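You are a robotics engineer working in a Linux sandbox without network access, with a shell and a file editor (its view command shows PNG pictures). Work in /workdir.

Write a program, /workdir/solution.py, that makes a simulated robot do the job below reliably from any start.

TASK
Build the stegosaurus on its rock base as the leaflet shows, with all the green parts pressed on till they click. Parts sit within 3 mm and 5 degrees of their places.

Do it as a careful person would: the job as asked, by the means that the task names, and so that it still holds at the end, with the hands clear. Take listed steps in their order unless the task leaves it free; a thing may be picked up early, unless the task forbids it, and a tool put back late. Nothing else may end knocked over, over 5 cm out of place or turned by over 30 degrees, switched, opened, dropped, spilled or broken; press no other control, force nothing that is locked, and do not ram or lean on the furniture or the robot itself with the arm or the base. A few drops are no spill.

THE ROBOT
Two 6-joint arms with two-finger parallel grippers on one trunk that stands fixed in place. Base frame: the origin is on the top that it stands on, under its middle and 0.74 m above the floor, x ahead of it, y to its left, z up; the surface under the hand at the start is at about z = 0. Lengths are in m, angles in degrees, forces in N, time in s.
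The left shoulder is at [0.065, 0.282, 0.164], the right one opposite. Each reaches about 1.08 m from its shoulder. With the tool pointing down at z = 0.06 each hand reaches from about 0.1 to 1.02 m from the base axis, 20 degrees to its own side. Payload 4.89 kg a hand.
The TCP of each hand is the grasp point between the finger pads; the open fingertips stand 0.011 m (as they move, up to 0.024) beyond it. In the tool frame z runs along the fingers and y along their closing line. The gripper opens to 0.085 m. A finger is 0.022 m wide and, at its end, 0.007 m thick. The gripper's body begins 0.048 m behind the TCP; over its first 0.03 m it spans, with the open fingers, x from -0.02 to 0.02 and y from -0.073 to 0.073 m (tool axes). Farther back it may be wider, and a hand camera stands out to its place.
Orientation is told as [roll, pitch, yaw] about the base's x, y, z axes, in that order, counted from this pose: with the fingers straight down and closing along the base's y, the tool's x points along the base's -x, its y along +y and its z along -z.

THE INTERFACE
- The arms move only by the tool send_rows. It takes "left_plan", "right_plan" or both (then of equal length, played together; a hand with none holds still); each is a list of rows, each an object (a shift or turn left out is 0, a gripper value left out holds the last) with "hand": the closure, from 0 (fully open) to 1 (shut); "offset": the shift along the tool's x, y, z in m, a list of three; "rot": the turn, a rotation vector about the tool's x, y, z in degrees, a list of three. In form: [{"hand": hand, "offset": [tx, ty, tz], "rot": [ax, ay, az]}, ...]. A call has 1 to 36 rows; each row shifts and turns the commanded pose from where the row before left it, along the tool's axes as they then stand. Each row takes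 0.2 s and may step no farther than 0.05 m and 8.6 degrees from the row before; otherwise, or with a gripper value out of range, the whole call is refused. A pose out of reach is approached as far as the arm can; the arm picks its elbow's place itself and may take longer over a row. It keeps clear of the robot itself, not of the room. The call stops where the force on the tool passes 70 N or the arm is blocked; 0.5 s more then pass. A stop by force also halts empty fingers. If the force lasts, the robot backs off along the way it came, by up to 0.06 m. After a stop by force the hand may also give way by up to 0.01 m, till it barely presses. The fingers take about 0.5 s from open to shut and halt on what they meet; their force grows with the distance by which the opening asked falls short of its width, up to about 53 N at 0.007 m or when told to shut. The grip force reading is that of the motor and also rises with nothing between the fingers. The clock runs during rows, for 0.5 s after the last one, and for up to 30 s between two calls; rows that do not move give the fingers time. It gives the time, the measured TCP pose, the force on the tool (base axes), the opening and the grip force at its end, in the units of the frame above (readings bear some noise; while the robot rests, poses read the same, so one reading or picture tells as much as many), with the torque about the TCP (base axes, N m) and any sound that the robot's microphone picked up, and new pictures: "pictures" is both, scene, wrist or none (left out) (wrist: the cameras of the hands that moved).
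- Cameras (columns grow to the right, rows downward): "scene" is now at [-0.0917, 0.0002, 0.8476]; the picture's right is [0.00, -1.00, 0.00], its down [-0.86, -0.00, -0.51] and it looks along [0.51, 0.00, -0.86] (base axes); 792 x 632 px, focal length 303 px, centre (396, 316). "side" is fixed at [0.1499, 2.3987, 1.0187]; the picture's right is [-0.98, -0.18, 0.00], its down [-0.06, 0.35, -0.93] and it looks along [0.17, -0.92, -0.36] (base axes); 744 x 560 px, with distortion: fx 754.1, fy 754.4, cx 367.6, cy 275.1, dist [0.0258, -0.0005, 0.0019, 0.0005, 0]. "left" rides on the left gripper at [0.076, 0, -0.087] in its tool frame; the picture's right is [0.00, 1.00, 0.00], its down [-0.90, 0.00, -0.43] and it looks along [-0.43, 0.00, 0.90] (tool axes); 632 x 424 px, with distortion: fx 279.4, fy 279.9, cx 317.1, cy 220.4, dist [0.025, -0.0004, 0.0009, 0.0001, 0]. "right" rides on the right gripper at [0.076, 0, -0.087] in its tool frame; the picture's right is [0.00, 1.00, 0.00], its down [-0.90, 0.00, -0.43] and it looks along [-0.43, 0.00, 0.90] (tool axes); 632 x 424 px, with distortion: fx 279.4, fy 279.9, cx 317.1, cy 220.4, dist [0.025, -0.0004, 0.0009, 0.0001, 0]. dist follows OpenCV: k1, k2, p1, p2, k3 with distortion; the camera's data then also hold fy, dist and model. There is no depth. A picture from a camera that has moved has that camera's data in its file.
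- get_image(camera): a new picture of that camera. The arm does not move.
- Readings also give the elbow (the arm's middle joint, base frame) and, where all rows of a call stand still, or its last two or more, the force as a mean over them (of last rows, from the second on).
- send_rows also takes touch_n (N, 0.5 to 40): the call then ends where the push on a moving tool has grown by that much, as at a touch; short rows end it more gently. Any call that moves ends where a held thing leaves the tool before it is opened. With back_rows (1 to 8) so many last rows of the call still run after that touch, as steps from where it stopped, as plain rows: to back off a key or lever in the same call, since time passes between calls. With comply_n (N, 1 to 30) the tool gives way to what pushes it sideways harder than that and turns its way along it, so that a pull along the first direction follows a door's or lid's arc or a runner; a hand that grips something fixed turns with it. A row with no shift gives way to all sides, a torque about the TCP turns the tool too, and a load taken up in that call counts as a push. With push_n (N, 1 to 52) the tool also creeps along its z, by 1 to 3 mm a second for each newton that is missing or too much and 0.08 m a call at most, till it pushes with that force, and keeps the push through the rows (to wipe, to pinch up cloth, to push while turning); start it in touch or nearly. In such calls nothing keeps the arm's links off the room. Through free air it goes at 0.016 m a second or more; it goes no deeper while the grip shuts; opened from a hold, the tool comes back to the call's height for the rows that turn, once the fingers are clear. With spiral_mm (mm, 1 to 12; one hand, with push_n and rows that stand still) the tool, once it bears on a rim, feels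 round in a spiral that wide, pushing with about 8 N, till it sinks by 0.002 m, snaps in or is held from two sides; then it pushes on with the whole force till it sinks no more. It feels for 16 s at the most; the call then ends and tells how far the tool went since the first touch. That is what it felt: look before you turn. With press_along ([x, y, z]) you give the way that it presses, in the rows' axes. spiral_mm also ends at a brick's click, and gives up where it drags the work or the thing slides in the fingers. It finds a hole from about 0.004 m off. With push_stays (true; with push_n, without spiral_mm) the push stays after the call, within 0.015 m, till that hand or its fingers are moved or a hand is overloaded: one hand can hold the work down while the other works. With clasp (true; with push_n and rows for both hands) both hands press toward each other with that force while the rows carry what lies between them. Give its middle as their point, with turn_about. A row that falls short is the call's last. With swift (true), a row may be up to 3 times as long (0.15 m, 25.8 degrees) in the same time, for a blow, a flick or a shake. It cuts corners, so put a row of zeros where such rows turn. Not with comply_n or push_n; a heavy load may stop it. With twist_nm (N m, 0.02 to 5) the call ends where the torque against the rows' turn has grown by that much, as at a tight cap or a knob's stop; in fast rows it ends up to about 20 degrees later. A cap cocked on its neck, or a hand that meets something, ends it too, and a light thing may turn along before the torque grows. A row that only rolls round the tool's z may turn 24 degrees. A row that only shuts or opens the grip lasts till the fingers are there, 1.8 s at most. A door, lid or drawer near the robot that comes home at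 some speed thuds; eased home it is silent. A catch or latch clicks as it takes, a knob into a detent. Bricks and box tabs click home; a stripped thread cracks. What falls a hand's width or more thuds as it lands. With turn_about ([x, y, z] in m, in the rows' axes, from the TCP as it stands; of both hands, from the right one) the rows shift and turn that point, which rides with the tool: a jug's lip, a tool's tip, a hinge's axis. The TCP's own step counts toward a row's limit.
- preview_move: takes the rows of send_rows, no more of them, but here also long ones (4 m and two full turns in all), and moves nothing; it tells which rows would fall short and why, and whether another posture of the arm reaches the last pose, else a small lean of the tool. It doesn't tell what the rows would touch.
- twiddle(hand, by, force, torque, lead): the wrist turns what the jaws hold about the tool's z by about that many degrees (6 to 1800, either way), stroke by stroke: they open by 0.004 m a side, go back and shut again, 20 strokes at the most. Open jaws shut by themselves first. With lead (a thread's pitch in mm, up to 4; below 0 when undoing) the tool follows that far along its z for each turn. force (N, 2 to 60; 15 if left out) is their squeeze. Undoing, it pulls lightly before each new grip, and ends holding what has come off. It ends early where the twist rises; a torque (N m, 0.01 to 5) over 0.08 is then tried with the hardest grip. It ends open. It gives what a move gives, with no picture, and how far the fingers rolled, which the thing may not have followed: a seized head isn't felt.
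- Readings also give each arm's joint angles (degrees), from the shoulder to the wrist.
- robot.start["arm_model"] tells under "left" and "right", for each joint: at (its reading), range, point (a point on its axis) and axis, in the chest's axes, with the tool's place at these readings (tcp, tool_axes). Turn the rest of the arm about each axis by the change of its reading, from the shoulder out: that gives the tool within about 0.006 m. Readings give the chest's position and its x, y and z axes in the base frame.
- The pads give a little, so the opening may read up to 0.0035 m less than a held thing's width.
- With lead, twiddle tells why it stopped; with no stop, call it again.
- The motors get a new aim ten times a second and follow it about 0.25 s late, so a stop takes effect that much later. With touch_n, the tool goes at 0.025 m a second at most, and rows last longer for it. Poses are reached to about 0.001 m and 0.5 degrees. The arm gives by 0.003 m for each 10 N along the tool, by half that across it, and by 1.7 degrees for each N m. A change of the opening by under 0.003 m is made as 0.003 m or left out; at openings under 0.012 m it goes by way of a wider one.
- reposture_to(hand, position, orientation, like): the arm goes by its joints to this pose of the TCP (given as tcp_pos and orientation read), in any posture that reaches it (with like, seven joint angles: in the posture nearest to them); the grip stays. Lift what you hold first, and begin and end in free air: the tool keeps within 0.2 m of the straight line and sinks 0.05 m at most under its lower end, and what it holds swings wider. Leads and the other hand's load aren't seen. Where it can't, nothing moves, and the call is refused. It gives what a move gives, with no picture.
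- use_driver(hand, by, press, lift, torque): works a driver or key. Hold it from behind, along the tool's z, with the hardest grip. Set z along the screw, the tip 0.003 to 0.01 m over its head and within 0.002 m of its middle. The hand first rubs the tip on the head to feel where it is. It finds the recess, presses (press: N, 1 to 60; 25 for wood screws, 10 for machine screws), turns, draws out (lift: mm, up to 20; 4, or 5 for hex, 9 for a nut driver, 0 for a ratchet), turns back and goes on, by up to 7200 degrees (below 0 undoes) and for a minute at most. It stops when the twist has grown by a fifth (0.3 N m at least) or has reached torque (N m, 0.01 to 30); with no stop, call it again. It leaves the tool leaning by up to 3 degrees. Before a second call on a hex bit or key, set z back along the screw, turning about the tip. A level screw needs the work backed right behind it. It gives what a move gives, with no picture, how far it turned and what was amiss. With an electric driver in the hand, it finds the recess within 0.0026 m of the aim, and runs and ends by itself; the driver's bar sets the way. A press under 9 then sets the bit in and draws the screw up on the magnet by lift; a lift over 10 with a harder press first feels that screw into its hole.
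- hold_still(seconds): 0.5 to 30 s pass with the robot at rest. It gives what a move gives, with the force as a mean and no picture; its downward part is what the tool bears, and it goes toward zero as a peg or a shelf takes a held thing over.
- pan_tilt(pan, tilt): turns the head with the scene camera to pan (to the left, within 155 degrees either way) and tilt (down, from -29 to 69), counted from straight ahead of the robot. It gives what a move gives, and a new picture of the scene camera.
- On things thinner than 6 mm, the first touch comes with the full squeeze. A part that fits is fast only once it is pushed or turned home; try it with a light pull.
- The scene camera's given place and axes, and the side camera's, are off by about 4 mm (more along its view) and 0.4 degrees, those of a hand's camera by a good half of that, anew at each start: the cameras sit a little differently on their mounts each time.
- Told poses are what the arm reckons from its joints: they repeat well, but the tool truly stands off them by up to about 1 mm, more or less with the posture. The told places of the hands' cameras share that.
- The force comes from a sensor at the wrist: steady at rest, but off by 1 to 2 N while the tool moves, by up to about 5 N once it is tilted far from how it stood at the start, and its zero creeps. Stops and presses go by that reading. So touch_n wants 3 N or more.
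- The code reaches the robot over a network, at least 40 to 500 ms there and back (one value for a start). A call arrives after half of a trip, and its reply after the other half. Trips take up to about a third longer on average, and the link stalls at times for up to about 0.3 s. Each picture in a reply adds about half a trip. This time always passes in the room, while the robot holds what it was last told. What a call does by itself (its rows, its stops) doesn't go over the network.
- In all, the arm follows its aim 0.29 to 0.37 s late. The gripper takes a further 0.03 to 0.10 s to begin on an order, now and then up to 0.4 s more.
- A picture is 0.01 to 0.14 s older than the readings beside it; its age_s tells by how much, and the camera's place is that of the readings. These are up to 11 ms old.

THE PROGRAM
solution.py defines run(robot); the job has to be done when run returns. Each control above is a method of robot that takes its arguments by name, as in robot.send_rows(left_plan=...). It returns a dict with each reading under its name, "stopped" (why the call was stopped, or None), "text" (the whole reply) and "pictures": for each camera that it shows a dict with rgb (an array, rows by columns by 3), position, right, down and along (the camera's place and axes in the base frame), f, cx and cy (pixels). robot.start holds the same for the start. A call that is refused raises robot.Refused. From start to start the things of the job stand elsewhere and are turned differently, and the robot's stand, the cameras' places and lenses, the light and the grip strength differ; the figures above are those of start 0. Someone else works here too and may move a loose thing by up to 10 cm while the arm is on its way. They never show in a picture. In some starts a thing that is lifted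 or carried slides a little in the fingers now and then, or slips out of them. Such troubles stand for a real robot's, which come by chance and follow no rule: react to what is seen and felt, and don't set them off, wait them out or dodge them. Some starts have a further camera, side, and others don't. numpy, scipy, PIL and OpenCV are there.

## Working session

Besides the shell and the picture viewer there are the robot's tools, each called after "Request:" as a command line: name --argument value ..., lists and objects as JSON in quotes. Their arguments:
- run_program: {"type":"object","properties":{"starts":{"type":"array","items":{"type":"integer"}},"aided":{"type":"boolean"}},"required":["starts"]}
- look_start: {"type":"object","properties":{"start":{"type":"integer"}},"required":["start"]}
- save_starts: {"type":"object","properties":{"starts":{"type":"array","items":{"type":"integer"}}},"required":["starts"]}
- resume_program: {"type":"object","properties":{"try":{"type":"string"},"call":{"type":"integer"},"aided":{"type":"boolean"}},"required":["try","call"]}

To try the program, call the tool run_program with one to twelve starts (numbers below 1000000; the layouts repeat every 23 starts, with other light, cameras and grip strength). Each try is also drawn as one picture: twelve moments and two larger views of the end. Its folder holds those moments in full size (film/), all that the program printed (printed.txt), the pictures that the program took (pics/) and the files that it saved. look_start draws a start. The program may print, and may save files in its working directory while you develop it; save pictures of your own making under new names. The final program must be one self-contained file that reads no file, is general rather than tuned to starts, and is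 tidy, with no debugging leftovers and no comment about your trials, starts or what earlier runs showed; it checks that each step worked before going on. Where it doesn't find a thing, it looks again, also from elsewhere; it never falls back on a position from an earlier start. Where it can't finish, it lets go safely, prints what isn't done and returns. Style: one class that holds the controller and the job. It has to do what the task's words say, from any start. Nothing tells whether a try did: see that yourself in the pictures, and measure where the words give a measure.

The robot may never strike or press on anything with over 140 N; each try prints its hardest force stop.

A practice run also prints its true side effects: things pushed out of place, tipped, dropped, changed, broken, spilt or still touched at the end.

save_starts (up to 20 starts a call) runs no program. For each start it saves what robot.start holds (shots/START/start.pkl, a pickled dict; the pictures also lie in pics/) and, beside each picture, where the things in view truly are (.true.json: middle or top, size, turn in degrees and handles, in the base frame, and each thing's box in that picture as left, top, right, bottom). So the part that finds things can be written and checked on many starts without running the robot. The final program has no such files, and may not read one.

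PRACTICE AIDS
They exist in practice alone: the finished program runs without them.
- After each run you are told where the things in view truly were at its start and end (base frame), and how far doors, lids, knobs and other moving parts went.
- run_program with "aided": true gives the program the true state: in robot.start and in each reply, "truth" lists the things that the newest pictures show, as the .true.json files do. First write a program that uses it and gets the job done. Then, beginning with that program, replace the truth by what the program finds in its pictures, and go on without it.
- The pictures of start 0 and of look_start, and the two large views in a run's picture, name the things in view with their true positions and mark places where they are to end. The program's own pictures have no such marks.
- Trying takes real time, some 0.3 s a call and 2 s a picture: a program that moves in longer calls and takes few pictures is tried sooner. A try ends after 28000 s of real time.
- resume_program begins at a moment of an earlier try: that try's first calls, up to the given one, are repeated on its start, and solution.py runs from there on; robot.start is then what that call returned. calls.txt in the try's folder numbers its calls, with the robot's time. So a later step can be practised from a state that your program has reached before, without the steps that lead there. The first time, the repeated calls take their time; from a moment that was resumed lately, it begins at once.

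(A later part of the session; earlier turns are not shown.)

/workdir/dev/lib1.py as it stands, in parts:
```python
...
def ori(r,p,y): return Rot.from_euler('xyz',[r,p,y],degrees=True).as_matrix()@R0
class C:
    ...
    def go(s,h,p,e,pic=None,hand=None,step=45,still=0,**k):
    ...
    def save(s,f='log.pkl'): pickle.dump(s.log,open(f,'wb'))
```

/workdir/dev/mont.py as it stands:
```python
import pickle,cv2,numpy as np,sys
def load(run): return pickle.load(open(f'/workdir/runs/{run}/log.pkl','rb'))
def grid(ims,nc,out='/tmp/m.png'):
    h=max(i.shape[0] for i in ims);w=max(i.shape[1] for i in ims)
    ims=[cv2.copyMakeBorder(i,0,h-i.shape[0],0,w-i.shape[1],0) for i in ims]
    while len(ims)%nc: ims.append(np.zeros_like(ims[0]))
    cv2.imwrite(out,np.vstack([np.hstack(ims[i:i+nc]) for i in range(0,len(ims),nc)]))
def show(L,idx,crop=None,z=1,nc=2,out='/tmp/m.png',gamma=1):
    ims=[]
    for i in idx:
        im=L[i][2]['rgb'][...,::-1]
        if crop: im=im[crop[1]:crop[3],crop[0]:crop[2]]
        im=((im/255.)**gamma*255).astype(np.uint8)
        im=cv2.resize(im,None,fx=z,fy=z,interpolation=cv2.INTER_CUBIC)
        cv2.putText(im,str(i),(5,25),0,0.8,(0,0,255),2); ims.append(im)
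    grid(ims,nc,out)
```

View /workdir/start0/pics/000_scene.png

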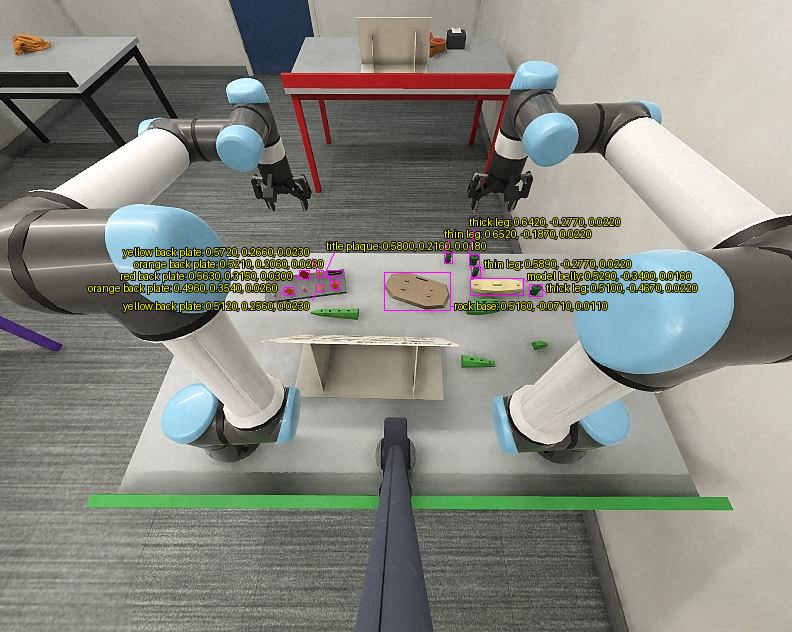

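```bash
cd /workdir; cat solution.py | tail -60; ls runs/009_start0 runs/009_start0/pics | head -40; cat shots/3/pics/*scene*.true.json | head -120; ls shots/3 shots/3/pics
```

```text
import numpy as np, cv2, pickle, warnings
from scipy.spatial.transform import Rotation as Rot
warnings.simplefilter('ignore'); np.set_printoptions(suppress=True,precision=2,linewidth=170)
R0=np.diag([-1.,1,-1])
def ori(r,p,y): return Rot.from_euler('xyz',[r,p,y],degrees=True).as_matrix()@R0
class C:
    def __init__(s,robot):
        s.r=robot; s.last=robot.start; s.log=[]
        s.cmd={h:(np.array(s.last[h+'_tcp_pos'])*1e3,np.array(s.last[h+'_orientation'],float)) for h in('left','right')}
    def send(s,h,rows,pic=None,**k):
        while rows:
            a,rows=rows[:36],rows[36:]
            s.last=s.r.send_rows(**{h+'_plan':a},**k,**({'pictures':'wrist'} if pic and not rows else {}))
            if s.last['stopped']:
                print('STOP',s.last['stopped']); s.cmd[h]=(np.array(s.last[h+'_tcp_pos'])*1e3,s.cmd[h][1]); break
        if pic: s.log.append((pic,h,s.last['pictures'][h],{k:v for k,v in s.last.items() if k!='pictures'}))
    def go(s,h,p,e,pic=None,hand=None,step=45,still=0,**k):
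        p0,e0=s.cmd[h];p=np.array(p,float);e=np.array(e,float)
        n=int(max(1,np.ceil(np.linalg.norm(p-p0)/step),np.ceil(np.linalg.norm(e-e0)/8.3)));rows=[]
        for i in range(n):
            Ra,Rb=ori(*(e0+(e-e0)*i/n)),ori(*(e0+(e-e0)*(i+1)/n))
            d={'offset':(Ra.T@(p-p0)/n/1e3).tolist(),'rot':Rot.from_matrix(Ra.T@Rb).as_rotvec(degrees=True).tolist()}
            if hand is not None: d['hand']=hand
            rows.append(d)
        s.cmd[h]=(p,e); s.send(h,rows+[{}]*(3 if pic else still),pic,**k)
    def err(s,h): return np.array(s.last[h+'_tcp_pos'])*1e3-s.cmd[h][0],np.array(s.last[h+'_orientation'])-s.cmd[h][1]
    def view(s,h,name,t,yaw,pitch,zt,up=0):
        R=ori(0,pitch,yaw);al=R@np.array([-0.43+up,0,0.903]); off=R@np.array([76,0,-87])
        d=(zt+off[2]-t[2])/-al[2]; s.go(h,np.array(t)-d*al-off,[0,pitch,yaw],pic=name)
    def save(s,f='log.pkl'): pickle.dump(s.log,open(f,'wb'))
def run(robot):
    c=C(robot); h='right'
    for p,e,step in (([500,-200,150],[0,0,40],45),([500,-200,100],[0,0,40],45),([502,-200,100],[0,0,40],45),([502,-200.3,100],[0,0,40],45),([502.3,-200.3,100],[0,0,40.3],45),([502.3,-200.3,80],[0,0,40.3],5)):
        c.go(h,p,e,step=step); print('move',*c.err(h))
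        for i in range(3): c.send(h,[{}]); print('    ',*c.err(h),c.last['time'])
    c.go('left',[500,450,300],[0,0,0])
    def at(pose,x,y,z): a=np.radians(pose[2]); return [pose[0]+x*np.cos(a)-y*np.sin(a),pose[1]+x*np.sin(a)+y*np.cos(a),z]
    b=(513.6,-71.7,68.7)
    for yaw in (-111,-66,-21,24,69,114,159):
        c.go(h,[514,-100,110],[0,0,yaw])
        for x,pitch,zt in ((-45,-15,62),(45,-15,62),(0,15,75)):
            c.view(h,'base',at(b,x,0,17),yaw,pitch,zt,0.1); print(c.err(h)[0],end='')
        print()
    for yaw in (150,90,30,-30,-90):
        c.go(h,[540,-300,110],[0,0,yaw])
        for n,t,zt in (('belly',[529,-410,28],70),('belly',[529,-270,28],70),('thin',[652,-187,30],70),('thick',[510,-467,30],70),('head',[312,-442,10],55),('back',[450,-283,25],70),('neck',[255,-265,10],60)):
            c.view(h,n,t,yaw,-10 if n!='neck' else 0,zt,0.1)
    c.go(h,[500,-400,300],[0,0,0]); h='left'
    for yaw in (-150,-90,-30,30,90,145):
        c.go(h,[540,300,120],[0,0,yaw])
        for n,t,zt in (('rack',[550,230,25],80),('rack',[520,370,25],80),('tail',[440,200,15],80)):
            c.view(h,n,t,yaw,-15 if n!='tail' else 0,zt,0.1)
    c.save()
runs/009_start0:
calls.txt
film
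film.png
log.pkl
pics
printed.txt
solution.py

runs/009_start0/pics:
000_left.json
000_left.png
000_right.json
000_right.png
000_scene.json
000_scene.png
000_side.json
000_side.png
032_right.json
032_right.png
033_right.json
033_right.png
034_right.json
034_right.png
037_right.json
037_right.png
038_right.json
038_right.png
040_right.json
040_right.png
042_right.json
042_right.png
044_right.json
044_right.png
045_right.json
045_right.png
048_right.json
048_right.png
049_right.json
049_right.png
{"time_s": 0.0, "things": [{"name": "rock base", "centre": [0.531, -0.068, 0.011], "size": [0.222, 0.12, 0.021], "yaw": 97.0, "tilt": 0, "foot_top_z": [0.0, 0.021], "box": [350, 277, 427, 320]}, {"name": "model belly", "centre": [0.527, -0.331, 0.016], "size": [0.172, 0.058, 0.031], "yaw": 91.0, "tilt": 0, "foot_top_z": [0.0, 0.031], "box": [448, 278, 508, 300]}, {"name": "red back plate", "centre": [0.557, 0.2, 0.03], "size": [0.036, 0.005, 0.049], "yaw": 77.0, "tilt": 0, "foot_top_z": [0.005, 0.054], "box": [286, 290, 299, 300]}, {"name": "orange back plate", "centre": [0.476, 0.117, 0.026], "size": [0.03, 0.005, 0.042], "yaw": 77.0, "tilt": 0, "foot_top_z": [0.005, 0.047], "box": [318, 312, 329, 321]}, {"name": "orange back plate", "centre": [0.51, 0.263, 0.026], "size": [0.03, 0.005, 0.042], "yaw": 77.0, "tilt": 0, "foot_top_z": [0.005, 0.047], "box": [264, 308, 275, 316]}, {"name": "yellow back plate", "centre": [0.546, 0.152, 0.023], "size": [0.024, 0.005, 0.035], "yaw": 77.0, "tilt": 0, "foot_top_z": [0.005, 0.04], "box": [306, 294, 315, 302]}, {"name": "pink back plate", "centre": [0.499, 0.214, 0.02], "size": [0.019, 0.005, 0.03], "yaw": 77.0, "tilt": 0, "foot_top_z": [0.005, 0.035]}, {"name": "yellow back plate", "centre": [0.487, 0.165, 0.023], "size": [0.024, 0.005, 0.035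], "yaw": 77.0, "tilt": 0, "foot_top_z": [0.005, 0.04], "box": [301, 312, 310, 319]}, {"name": "pink back plate", "centre": [0.569, 0.249, 0.02], "size": [0.019, 0.005, 0.03], "yaw": 77.0, "tilt": 0, "foot_top_z": [0.005, 0.035]}, {"name": "tail spike", "centre": [0.522, 0.311, 0.024], "size": [0.005, 0.034, 0.037], "yaw": 77.0, "tilt": 0, "foot_top_z": [0.005, 0.042], "box": [248, 303, 255, 315]}, {"name": "tail spike", "centre": [0.58, 0.298, 0.024], "size": [0.005, 0.034, 0.037], "yaw": 77.0, "tilt": 0, "foot_top_z": [0.005, 0.042], "box": [256, 286, 262, 298]}, {"name": "title plaque", "centre": [0.534, 0.103, 0.018], "size": [0.052, 0.005, 0.025], "yaw": 77.0, "tilt": 0, "foot_top_z": [0.005, 0.03], "box": [319, 297, 338, 303]}, {"name": "thin leg", "centre": [0.656, -0.209, 0.022], "size": [0.022, 0.017, 0.043], "yaw": 75.0, "tilt": 0, "foot_top_z": [0.0, 0.043], "box": [425, 252, 433, 264]}, {"name": "thin leg", "centre": [0.641, -0.274, 0.022], "size": [0.022, 0.017, 0.043], "yaw": 68.0, "tilt": 0, "foot_top_z": [0.0, 0.043], "box": [446, 253, 454, 266]}, {"name": "thick leg", "centre": [0.591, -0.299, 0.022], "size": [0.034, 0.02, 0.043], "yaw": 95.0, "tilt": 0, "foot_top_z": [0.0, 0.043], "box": [456, 264, 468, 278]}, {"name": "thick leg", "centre": [0.53, -0.469, 0.022], "size": [0.034, 0.02, 0.043], "yaw": 91.0, "tilt": 0, "foot_top_z": [0.0, 0.043], "box": [517, 274, 530, 287]}]}shots/3:
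pics
start.pkl

shots/3/pics:
000_left.json
000_left.png
000_left.true.json
000_right.json
000_right.png
000_right.true.json
000_scene.json
000_scene.png
000_scene.true.json
000_side.json
000_side.png
000_side.true.json
```

```bash
cd /workdir; cat runs/009_start0/printed.txt | head -40; python3 -c "
import cv2,sys,numpy as np
sys.path.insert(0,'dev')
from mont import grid
ims=[]
for i in range(24):
    im=cv2.imread(f'shots/{i}/pics/000_scene.png')[235:405,200:600]
    cv2.putText(im,str(i),(5,20),0,0.7,(0,0,255),2); ims.append(im)
grid(ims,4)
"
python3 - <<'E'
import json,glob
names={}
for f in sorted(glob.glob('/workdir/shots/*/pics/*.true.json')):
    for t in json.load(open(f))['things']:
        names.setdefault(t['name'],set()).add(f.split('/')[3])
for n,s in names.items(): print(n,len(s))
E
```

```text
move [-0.3 -0.1  0.3] [-0.2  0.2 -0.1]
     [-0.3 -0.3  0.4] [-0.2  0.2 -0.2] 2.6
     [-0.3 -0.3  0.3] [-0.2  0.2 -0.2] 3.6
     [-0.3 -0.3  0.3] [-0.2  0.2 -0.2] 4.5
move [-0.3 -0.5 -0.3] [-0.1  0.2 -0.2]
     [-0.3 -0.5  0. ] [-0.2  0.2 -0.2] 6.5
     [-0.3 -0.5  0. ] [-0.2  0.2 -0.2] 7.5
     [-0.3 -0.5  0. ] [-0.2  0.2 -0.2] 8.4
move [-0.1 -0.3  0.1] [-0.2  0.2 -0.2]
     [-0.1 -0.3  0.1] [-0.2  0.2 -0.2] 10.2
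     [-0.1 -0.3  0. ] [-0.2  0.2 -0.2] 11.1
     [-0.1 -0.3  0. ] [-0.2  0.2 -0.2] 12.1
move [-0.1  0.   0. ] [-0.2  0.2 -0.2]
     [-0.1  0.   0.1] [-0.2  0.2 -0.2] 13.9
     [-0.1  0.   0. ] [-0.2  0.2 -0.2] 14.8
     [-0.1  0.   0. ] [-0.2  0.2 -0.2] 15.8
move [-0.4  0.   0. ] [-0.2  0.2  0. ]
     [-0.4  0.   0. ] [-0.2  0.2  0. ] 17.6
     [-0.4  0.   0. ] [-0.2  0.2  0. ] 18.5
     [-0.4  0.   0. ] [-0.2  0.2  0. ] 19.4
move [-0.6  0.   0. ] [-0.1  0.2  0. ]
     [-0.6  0.   0.1] [-0.2  0.2  0. ] 21.9
     [-0.6  0.   0.1] [-0.2  0.2  0. ] 22.8
     [-0.6  0.   0.1] [-0.2  0.2  0. ] 23.7
[-0.2   0.09  0.4 ][-0.29  0.04  0.8 ][-0.41  0.61  0.5 ]
[-0.24  0.91  0.9 ][-0.63  0.36  0.9 ][-0.46  0.47  0.5 ]
[-0.42  0.78  0.7 ][0.29 0.33 1.1 ][-0.01  0.99  1.1 ]
[-0.24  0.84  1.  ][-0.73  0.59  0.5 ][0.03 0.44 0.7 ]
[-0.31  0.96  0.7 ][-0.5   0.71  0.8 ][-0.59  0.99  0.9 ]
[-0.27  0.84  1.3 ][-0.46  0.79  0.3 ][-0.14  0.73  0.8 ]
[-0.39  0.37  0.5 ][-0.28  0.72  0.9 ][-0.09  0.91  0.5 ]
rock base 25
model belly 25
red back plate 25
orange back plate 25
yellow back plate 25
pink back plate 25
tail spike 25
title plaque 25
thin leg 25
thick leg 25
```

View /tmp/m.png

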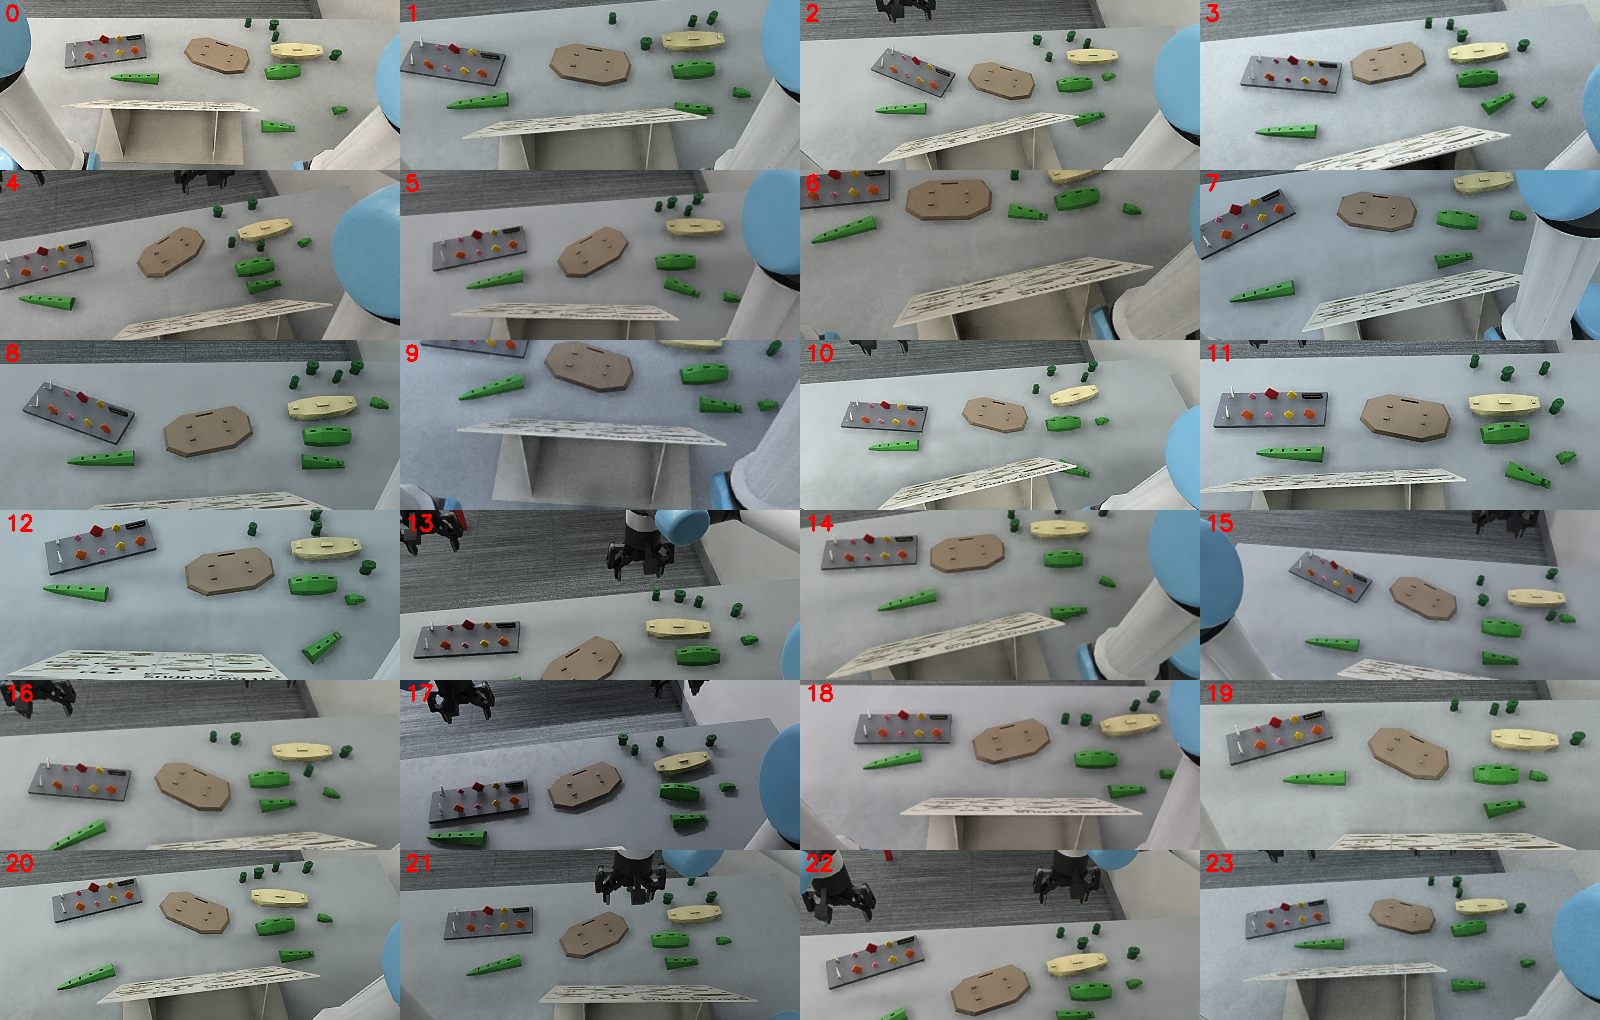

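```bash
cd /workdir; python3 - <<'E'
import pickle
L=pickle.load(open('runs/009_start0/log.pkl','rb'))
P=L[3][2]; print({k:v for k,v in P.items() if k!='rgb'}); print(L[3][3])
s=pickle.load(open('shots/0/start.pkl','rb')); print(s.keys()); print(s['arm_model'])
E
tail -25 runs/004_start0/solution.py; tail -25 runs/003_start8/solution.py
```

```text
{'position': array([ 0.4647, -0.044 ,  0.1273]), 'right': array([0.9118, 0.4106, 0.0011]), 'down': array([ 0.3107, -0.6915,  0.6521]), 'along': array([ 0.2686, -0.5943, -0.7581]), 'f': 279.4, 'cx': 317.1, 'cy': 220.4, 'fy': 279.9, 'dist': array([ 0.025 , -0.0004,  0.0009,  0.0001,  0.    ]), 'model': 'radial', 'age_s': 0.015}
{'stopped': None, 'text': "time: 39.5\nleft_tcp_pos: [0.4998, 0.4498, 0.2999]\nleft_orientation: [0.0, 0.0, 0.0]\nleft_wrist_force: [0.2, -0.7, 0.2]\nleft_mean force: [0.11, -0.62, 0.37]\nleft_ft_torque: [0.11, 0.03, 0.02]\nleft_opening: 0.0852\nleft_grasp_force: 0.0\nleft_joint angles: [-21.6, -9.4, 0.0, 105.5, 96.1, 90.0, -21.5]\nleft_elbow: [-0.0021, 0.388, 0.583]\nright_tcp_pos: [0.5048, -0.1302, 0.0629]\nright_orientation: [0.1, -15.2, -65.8]\nright_wrist_force: [0.3, 0.1, -0.4]\nright_mean force: [0.68, -0.43, -0.55]\nright_ft_torque: [-0.03, 0.03, -0.02]\nright_opening: 0.0852\nright_grasp_force: 0.1\nright_joint angles: [25.4, 19.4, 0.0, 113.8, 132.9, 105.2, 91.2]\nright_elbow: [0.184, -0.3528, 0.5651]\nright joints allow a turn about the tool's z of: [80.0, -260.0]\nchest position: [-0.0, 0.0002, 0.1641]\nchest axes: [[1.0, 0.0, 0.0], [0.0, 1.0, 0.0], [0.0, 0.0, 1.0]]\nhead pan, tilt: [0.2, 59.1]", 'time': 39.5, 'left_tcp_pos': [0.4998, 0.4498, 0.2999], 'left_orientation': [0.0, 0.0, 0.0], 'left_wrist_force': [0.2, -0.7, 0.2], 'left_mean force': [0.11, -0.62, 0.37], 'left_ft_torque': [0.11, 0.03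, 0.02], 'left_opening': 0.0852, 'left_grasp_force': 0.0, 'left_joint angles': [-21.6, -9.4, 0.0, 105.5, 96.1, 90.0, -21.5], 'left_elbow': [-0.0021, 0.388, 0.583], 'right_tcp_pos': [0.5048, -0.1302, 0.0629], 'right_orientation': [0.1, -15.2, -65.8], 'right_wrist_force': [0.3, 0.1, -0.4], 'right_mean force': [0.68, -0.43, -0.55], 'right_ft_torque': [-0.03, 0.03, -0.02], 'right_opening': 0.0852, 'right_grasp_force': 0.1, 'right_joint angles': [25.4, 19.4, 0.0, 113.8, 132.9, 105.2, 91.2], 'right_elbow': [0.184, -0.3528, 0.5651], "right joints allow a turn about the tool's z of": [80.0, -260.0], 'chest position': [-0.0, 0.0002, 0.1641], 'chest axes': [[1.0, 0.0, 0.0], [0.0, 1.0, 0.0], [0.0, 0.0, 1.0]], 'head pan, tilt': [0.2, 59.1]}
dict_keys(['stopped', 'text', 'time', 'left_tcp_pos', 'left_orientation', 'left_wrist_force', 'left_ft_torque', 'left_opening', 'left_grasp_force', 'left_joint angles', 'left_elbow', 'right_tcp_pos', 'right_orientation', 'right_wrist_force', 'right_ft_torque', 'right_opening', 'right_grasp_force', 'right_joint angles', 'right_elbow', 'chest position', 'chest axes', 'head pan, tilt', 'pictures', 'arm_model'])
{'left': {'at': [-2.3, 9.77, 0.0, 91.48, 101.27, 89.99, -2.28], 'range': [[-170.0, 170.0], [-95.0, 112.0], [0.0, 0.0], [2.0, 164.0], [-66.0, 273.0], [-170.0, 170.0], [-175.0, 175.0]], 'point': [[0.06, 0.42, 0.0], [0.0655, 0.2821, 0.0], [0.0655, 0.2821, 0.0], [0.1323, 0.4159, 0.4189], [0.5165, 0.4313, 0.3424], [0.5216, 0.3044, 0.3424], [0.6215, 0.3084, 0.2425]], 'axis': [[0.0, 0.0, -1.0], [-0.0402, 0.9992, 0.0], [0.0, 0.0, 0.0], [-0.0402, 0.9992, 0.0], [0.0402, -0.9992, 0.0], [0.9992, 0.0402, 0.0004], [-0.0004, 0.0002, 1.0]], 'slides': [False, False, False, False, False, False, False], 'tcp': [0.6216, 0.3084, 0.1004], 'tool_axes': [[-1.0, -0.0005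, -0.0004], [-0.0005, 1.0, -0.0002], [0.0004, -0.0002, -1.0]]}, 'right': {'at': [3.96, 2.89, 0.0, 91.71, 94.63, 89.99, 3.95], 'range': [[-170.0, 170.0], [-95.0, 112.0], [0.0, 0.0], [2.0, 164.0], [-66.0, 273.0], [-170.0, 170.0], [-175.0, 175.0]], 'point': [[0.06, -0.42, 0.0], [0.0505, -0.2823, 0.0], [0.0505, -0.2823, 0.0], [0.0809, -0.4115, 0.4245], [0.4707, -0.3845, 0.393], [0.462, -0.2578, 0.393], [0.5617, -0.2509, 0.293]], 'axis': [[0.0, 0.0, 1.0], [-0.0691, 0.9976, 0.0], [0.0, 0.0, 0.0], [-0.0691, 0.9976, 0.0], [0.0691, -0.9976, 0.0], [-0.9976, -0.0691, -0.0003], [0.0003, 0.0002, -1.0]], 'slides': [False, False, False, False, False, False, False], 'tcp': [0.5618, -0.2509, 0.151], 'tool_axes': [[-1.0, -0.0001, -0.0003], [-0.0001, 1.0, 0.0002], [0.0003, 0.0002, -1.0]]}}
            if s.last['stopped']: print('STOP',s.last['stopped']);break
        print(h,np.round(p,4),np.round(rpy(R),1),'->',s.last[h+'_tcp_pos'],s.last[h+'_orientation'],s.last[h+'_joint angles'],s.last['time'])
        if pic: return s.pic(h,pic)
    def pic(s,h,name):
        r=s.r.get_image(camera=h)
        P=r['pictures'][h]
        s.log.append((name,h,P,{k:v for k,v in r.items() if k!='pictures'}))
        return P
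    def save(s,f='log.pkl'): pickle.dump(s.log,open(f,'wb'))
    def look(s,h,target,dist,R,name):
        # put the camera at dist from target along its view
        al=R@np.array([-0.43,0,0.903]); cam=np.array(target)-dist*al
        return s.go(h,cam-R@np.array([0.076,0,-0.087]),R,pic=name)
def run(robot):
    c=C(robot)
    c.go('left',[0.55,0.15,0.3],ori(0,0,0))
    c.go('left',[0.55,0.12,0.3],ori(0,0,-170))
    R=Rot.from_euler('y',35,degrees=True).as_matrix()@ori(0,0,180)
    c.look('left',[0.23,0.08,0.12],0.32,R,'leaf')
    for y in (0.22,0.08,-0.05):
        for z in (0.19,0.1):
            c.look('left',[0.23-(z-0.12)*0.4,y,z],0.2,R,'leaf')
    c.go('left',[0.55,0.15,0.3],ori(0,0,-170))
    print(c.last['text'])
    c.save()tail: cannot open 'runs/003_start8/solution.py' for reading: No such file or directory
```

```bash
cd /workdir; cp dev/lib1.py solution.py; cat >> solution.py <<'E'
def run(robot):
    c=C(robot)
    for h in('left','right'):
        p,e=c.cmd[h]; c.go(h,[p[0],p[1],320],e)
    def cam(h,name,x,y,z,pitch,yaw=0):
        R=ori(0,pitch,yaw); c.go(h,np.array([x,y,z])-R@np.array([76,0,-87]),[0,pitch,yaw],pic=name)
    c.go('left',[550,400,320],[0,0,0])
    cam('right','r1',420,-300,420,15); cam('right','r2',600,-300,420,15); cam('right','b',540,-60,400,15)
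    c.go('right',[550,-400,320],[0,0,0])
    cam('left','l1',420,250,420,15); cam('left','l2',600,250,420,15)
    c.go('left',[560,50,320],[0,0,-180])
    cam('left','leaf',560,50,330,-25,-180)
    c.save()
E
```

```text
(no output)
```

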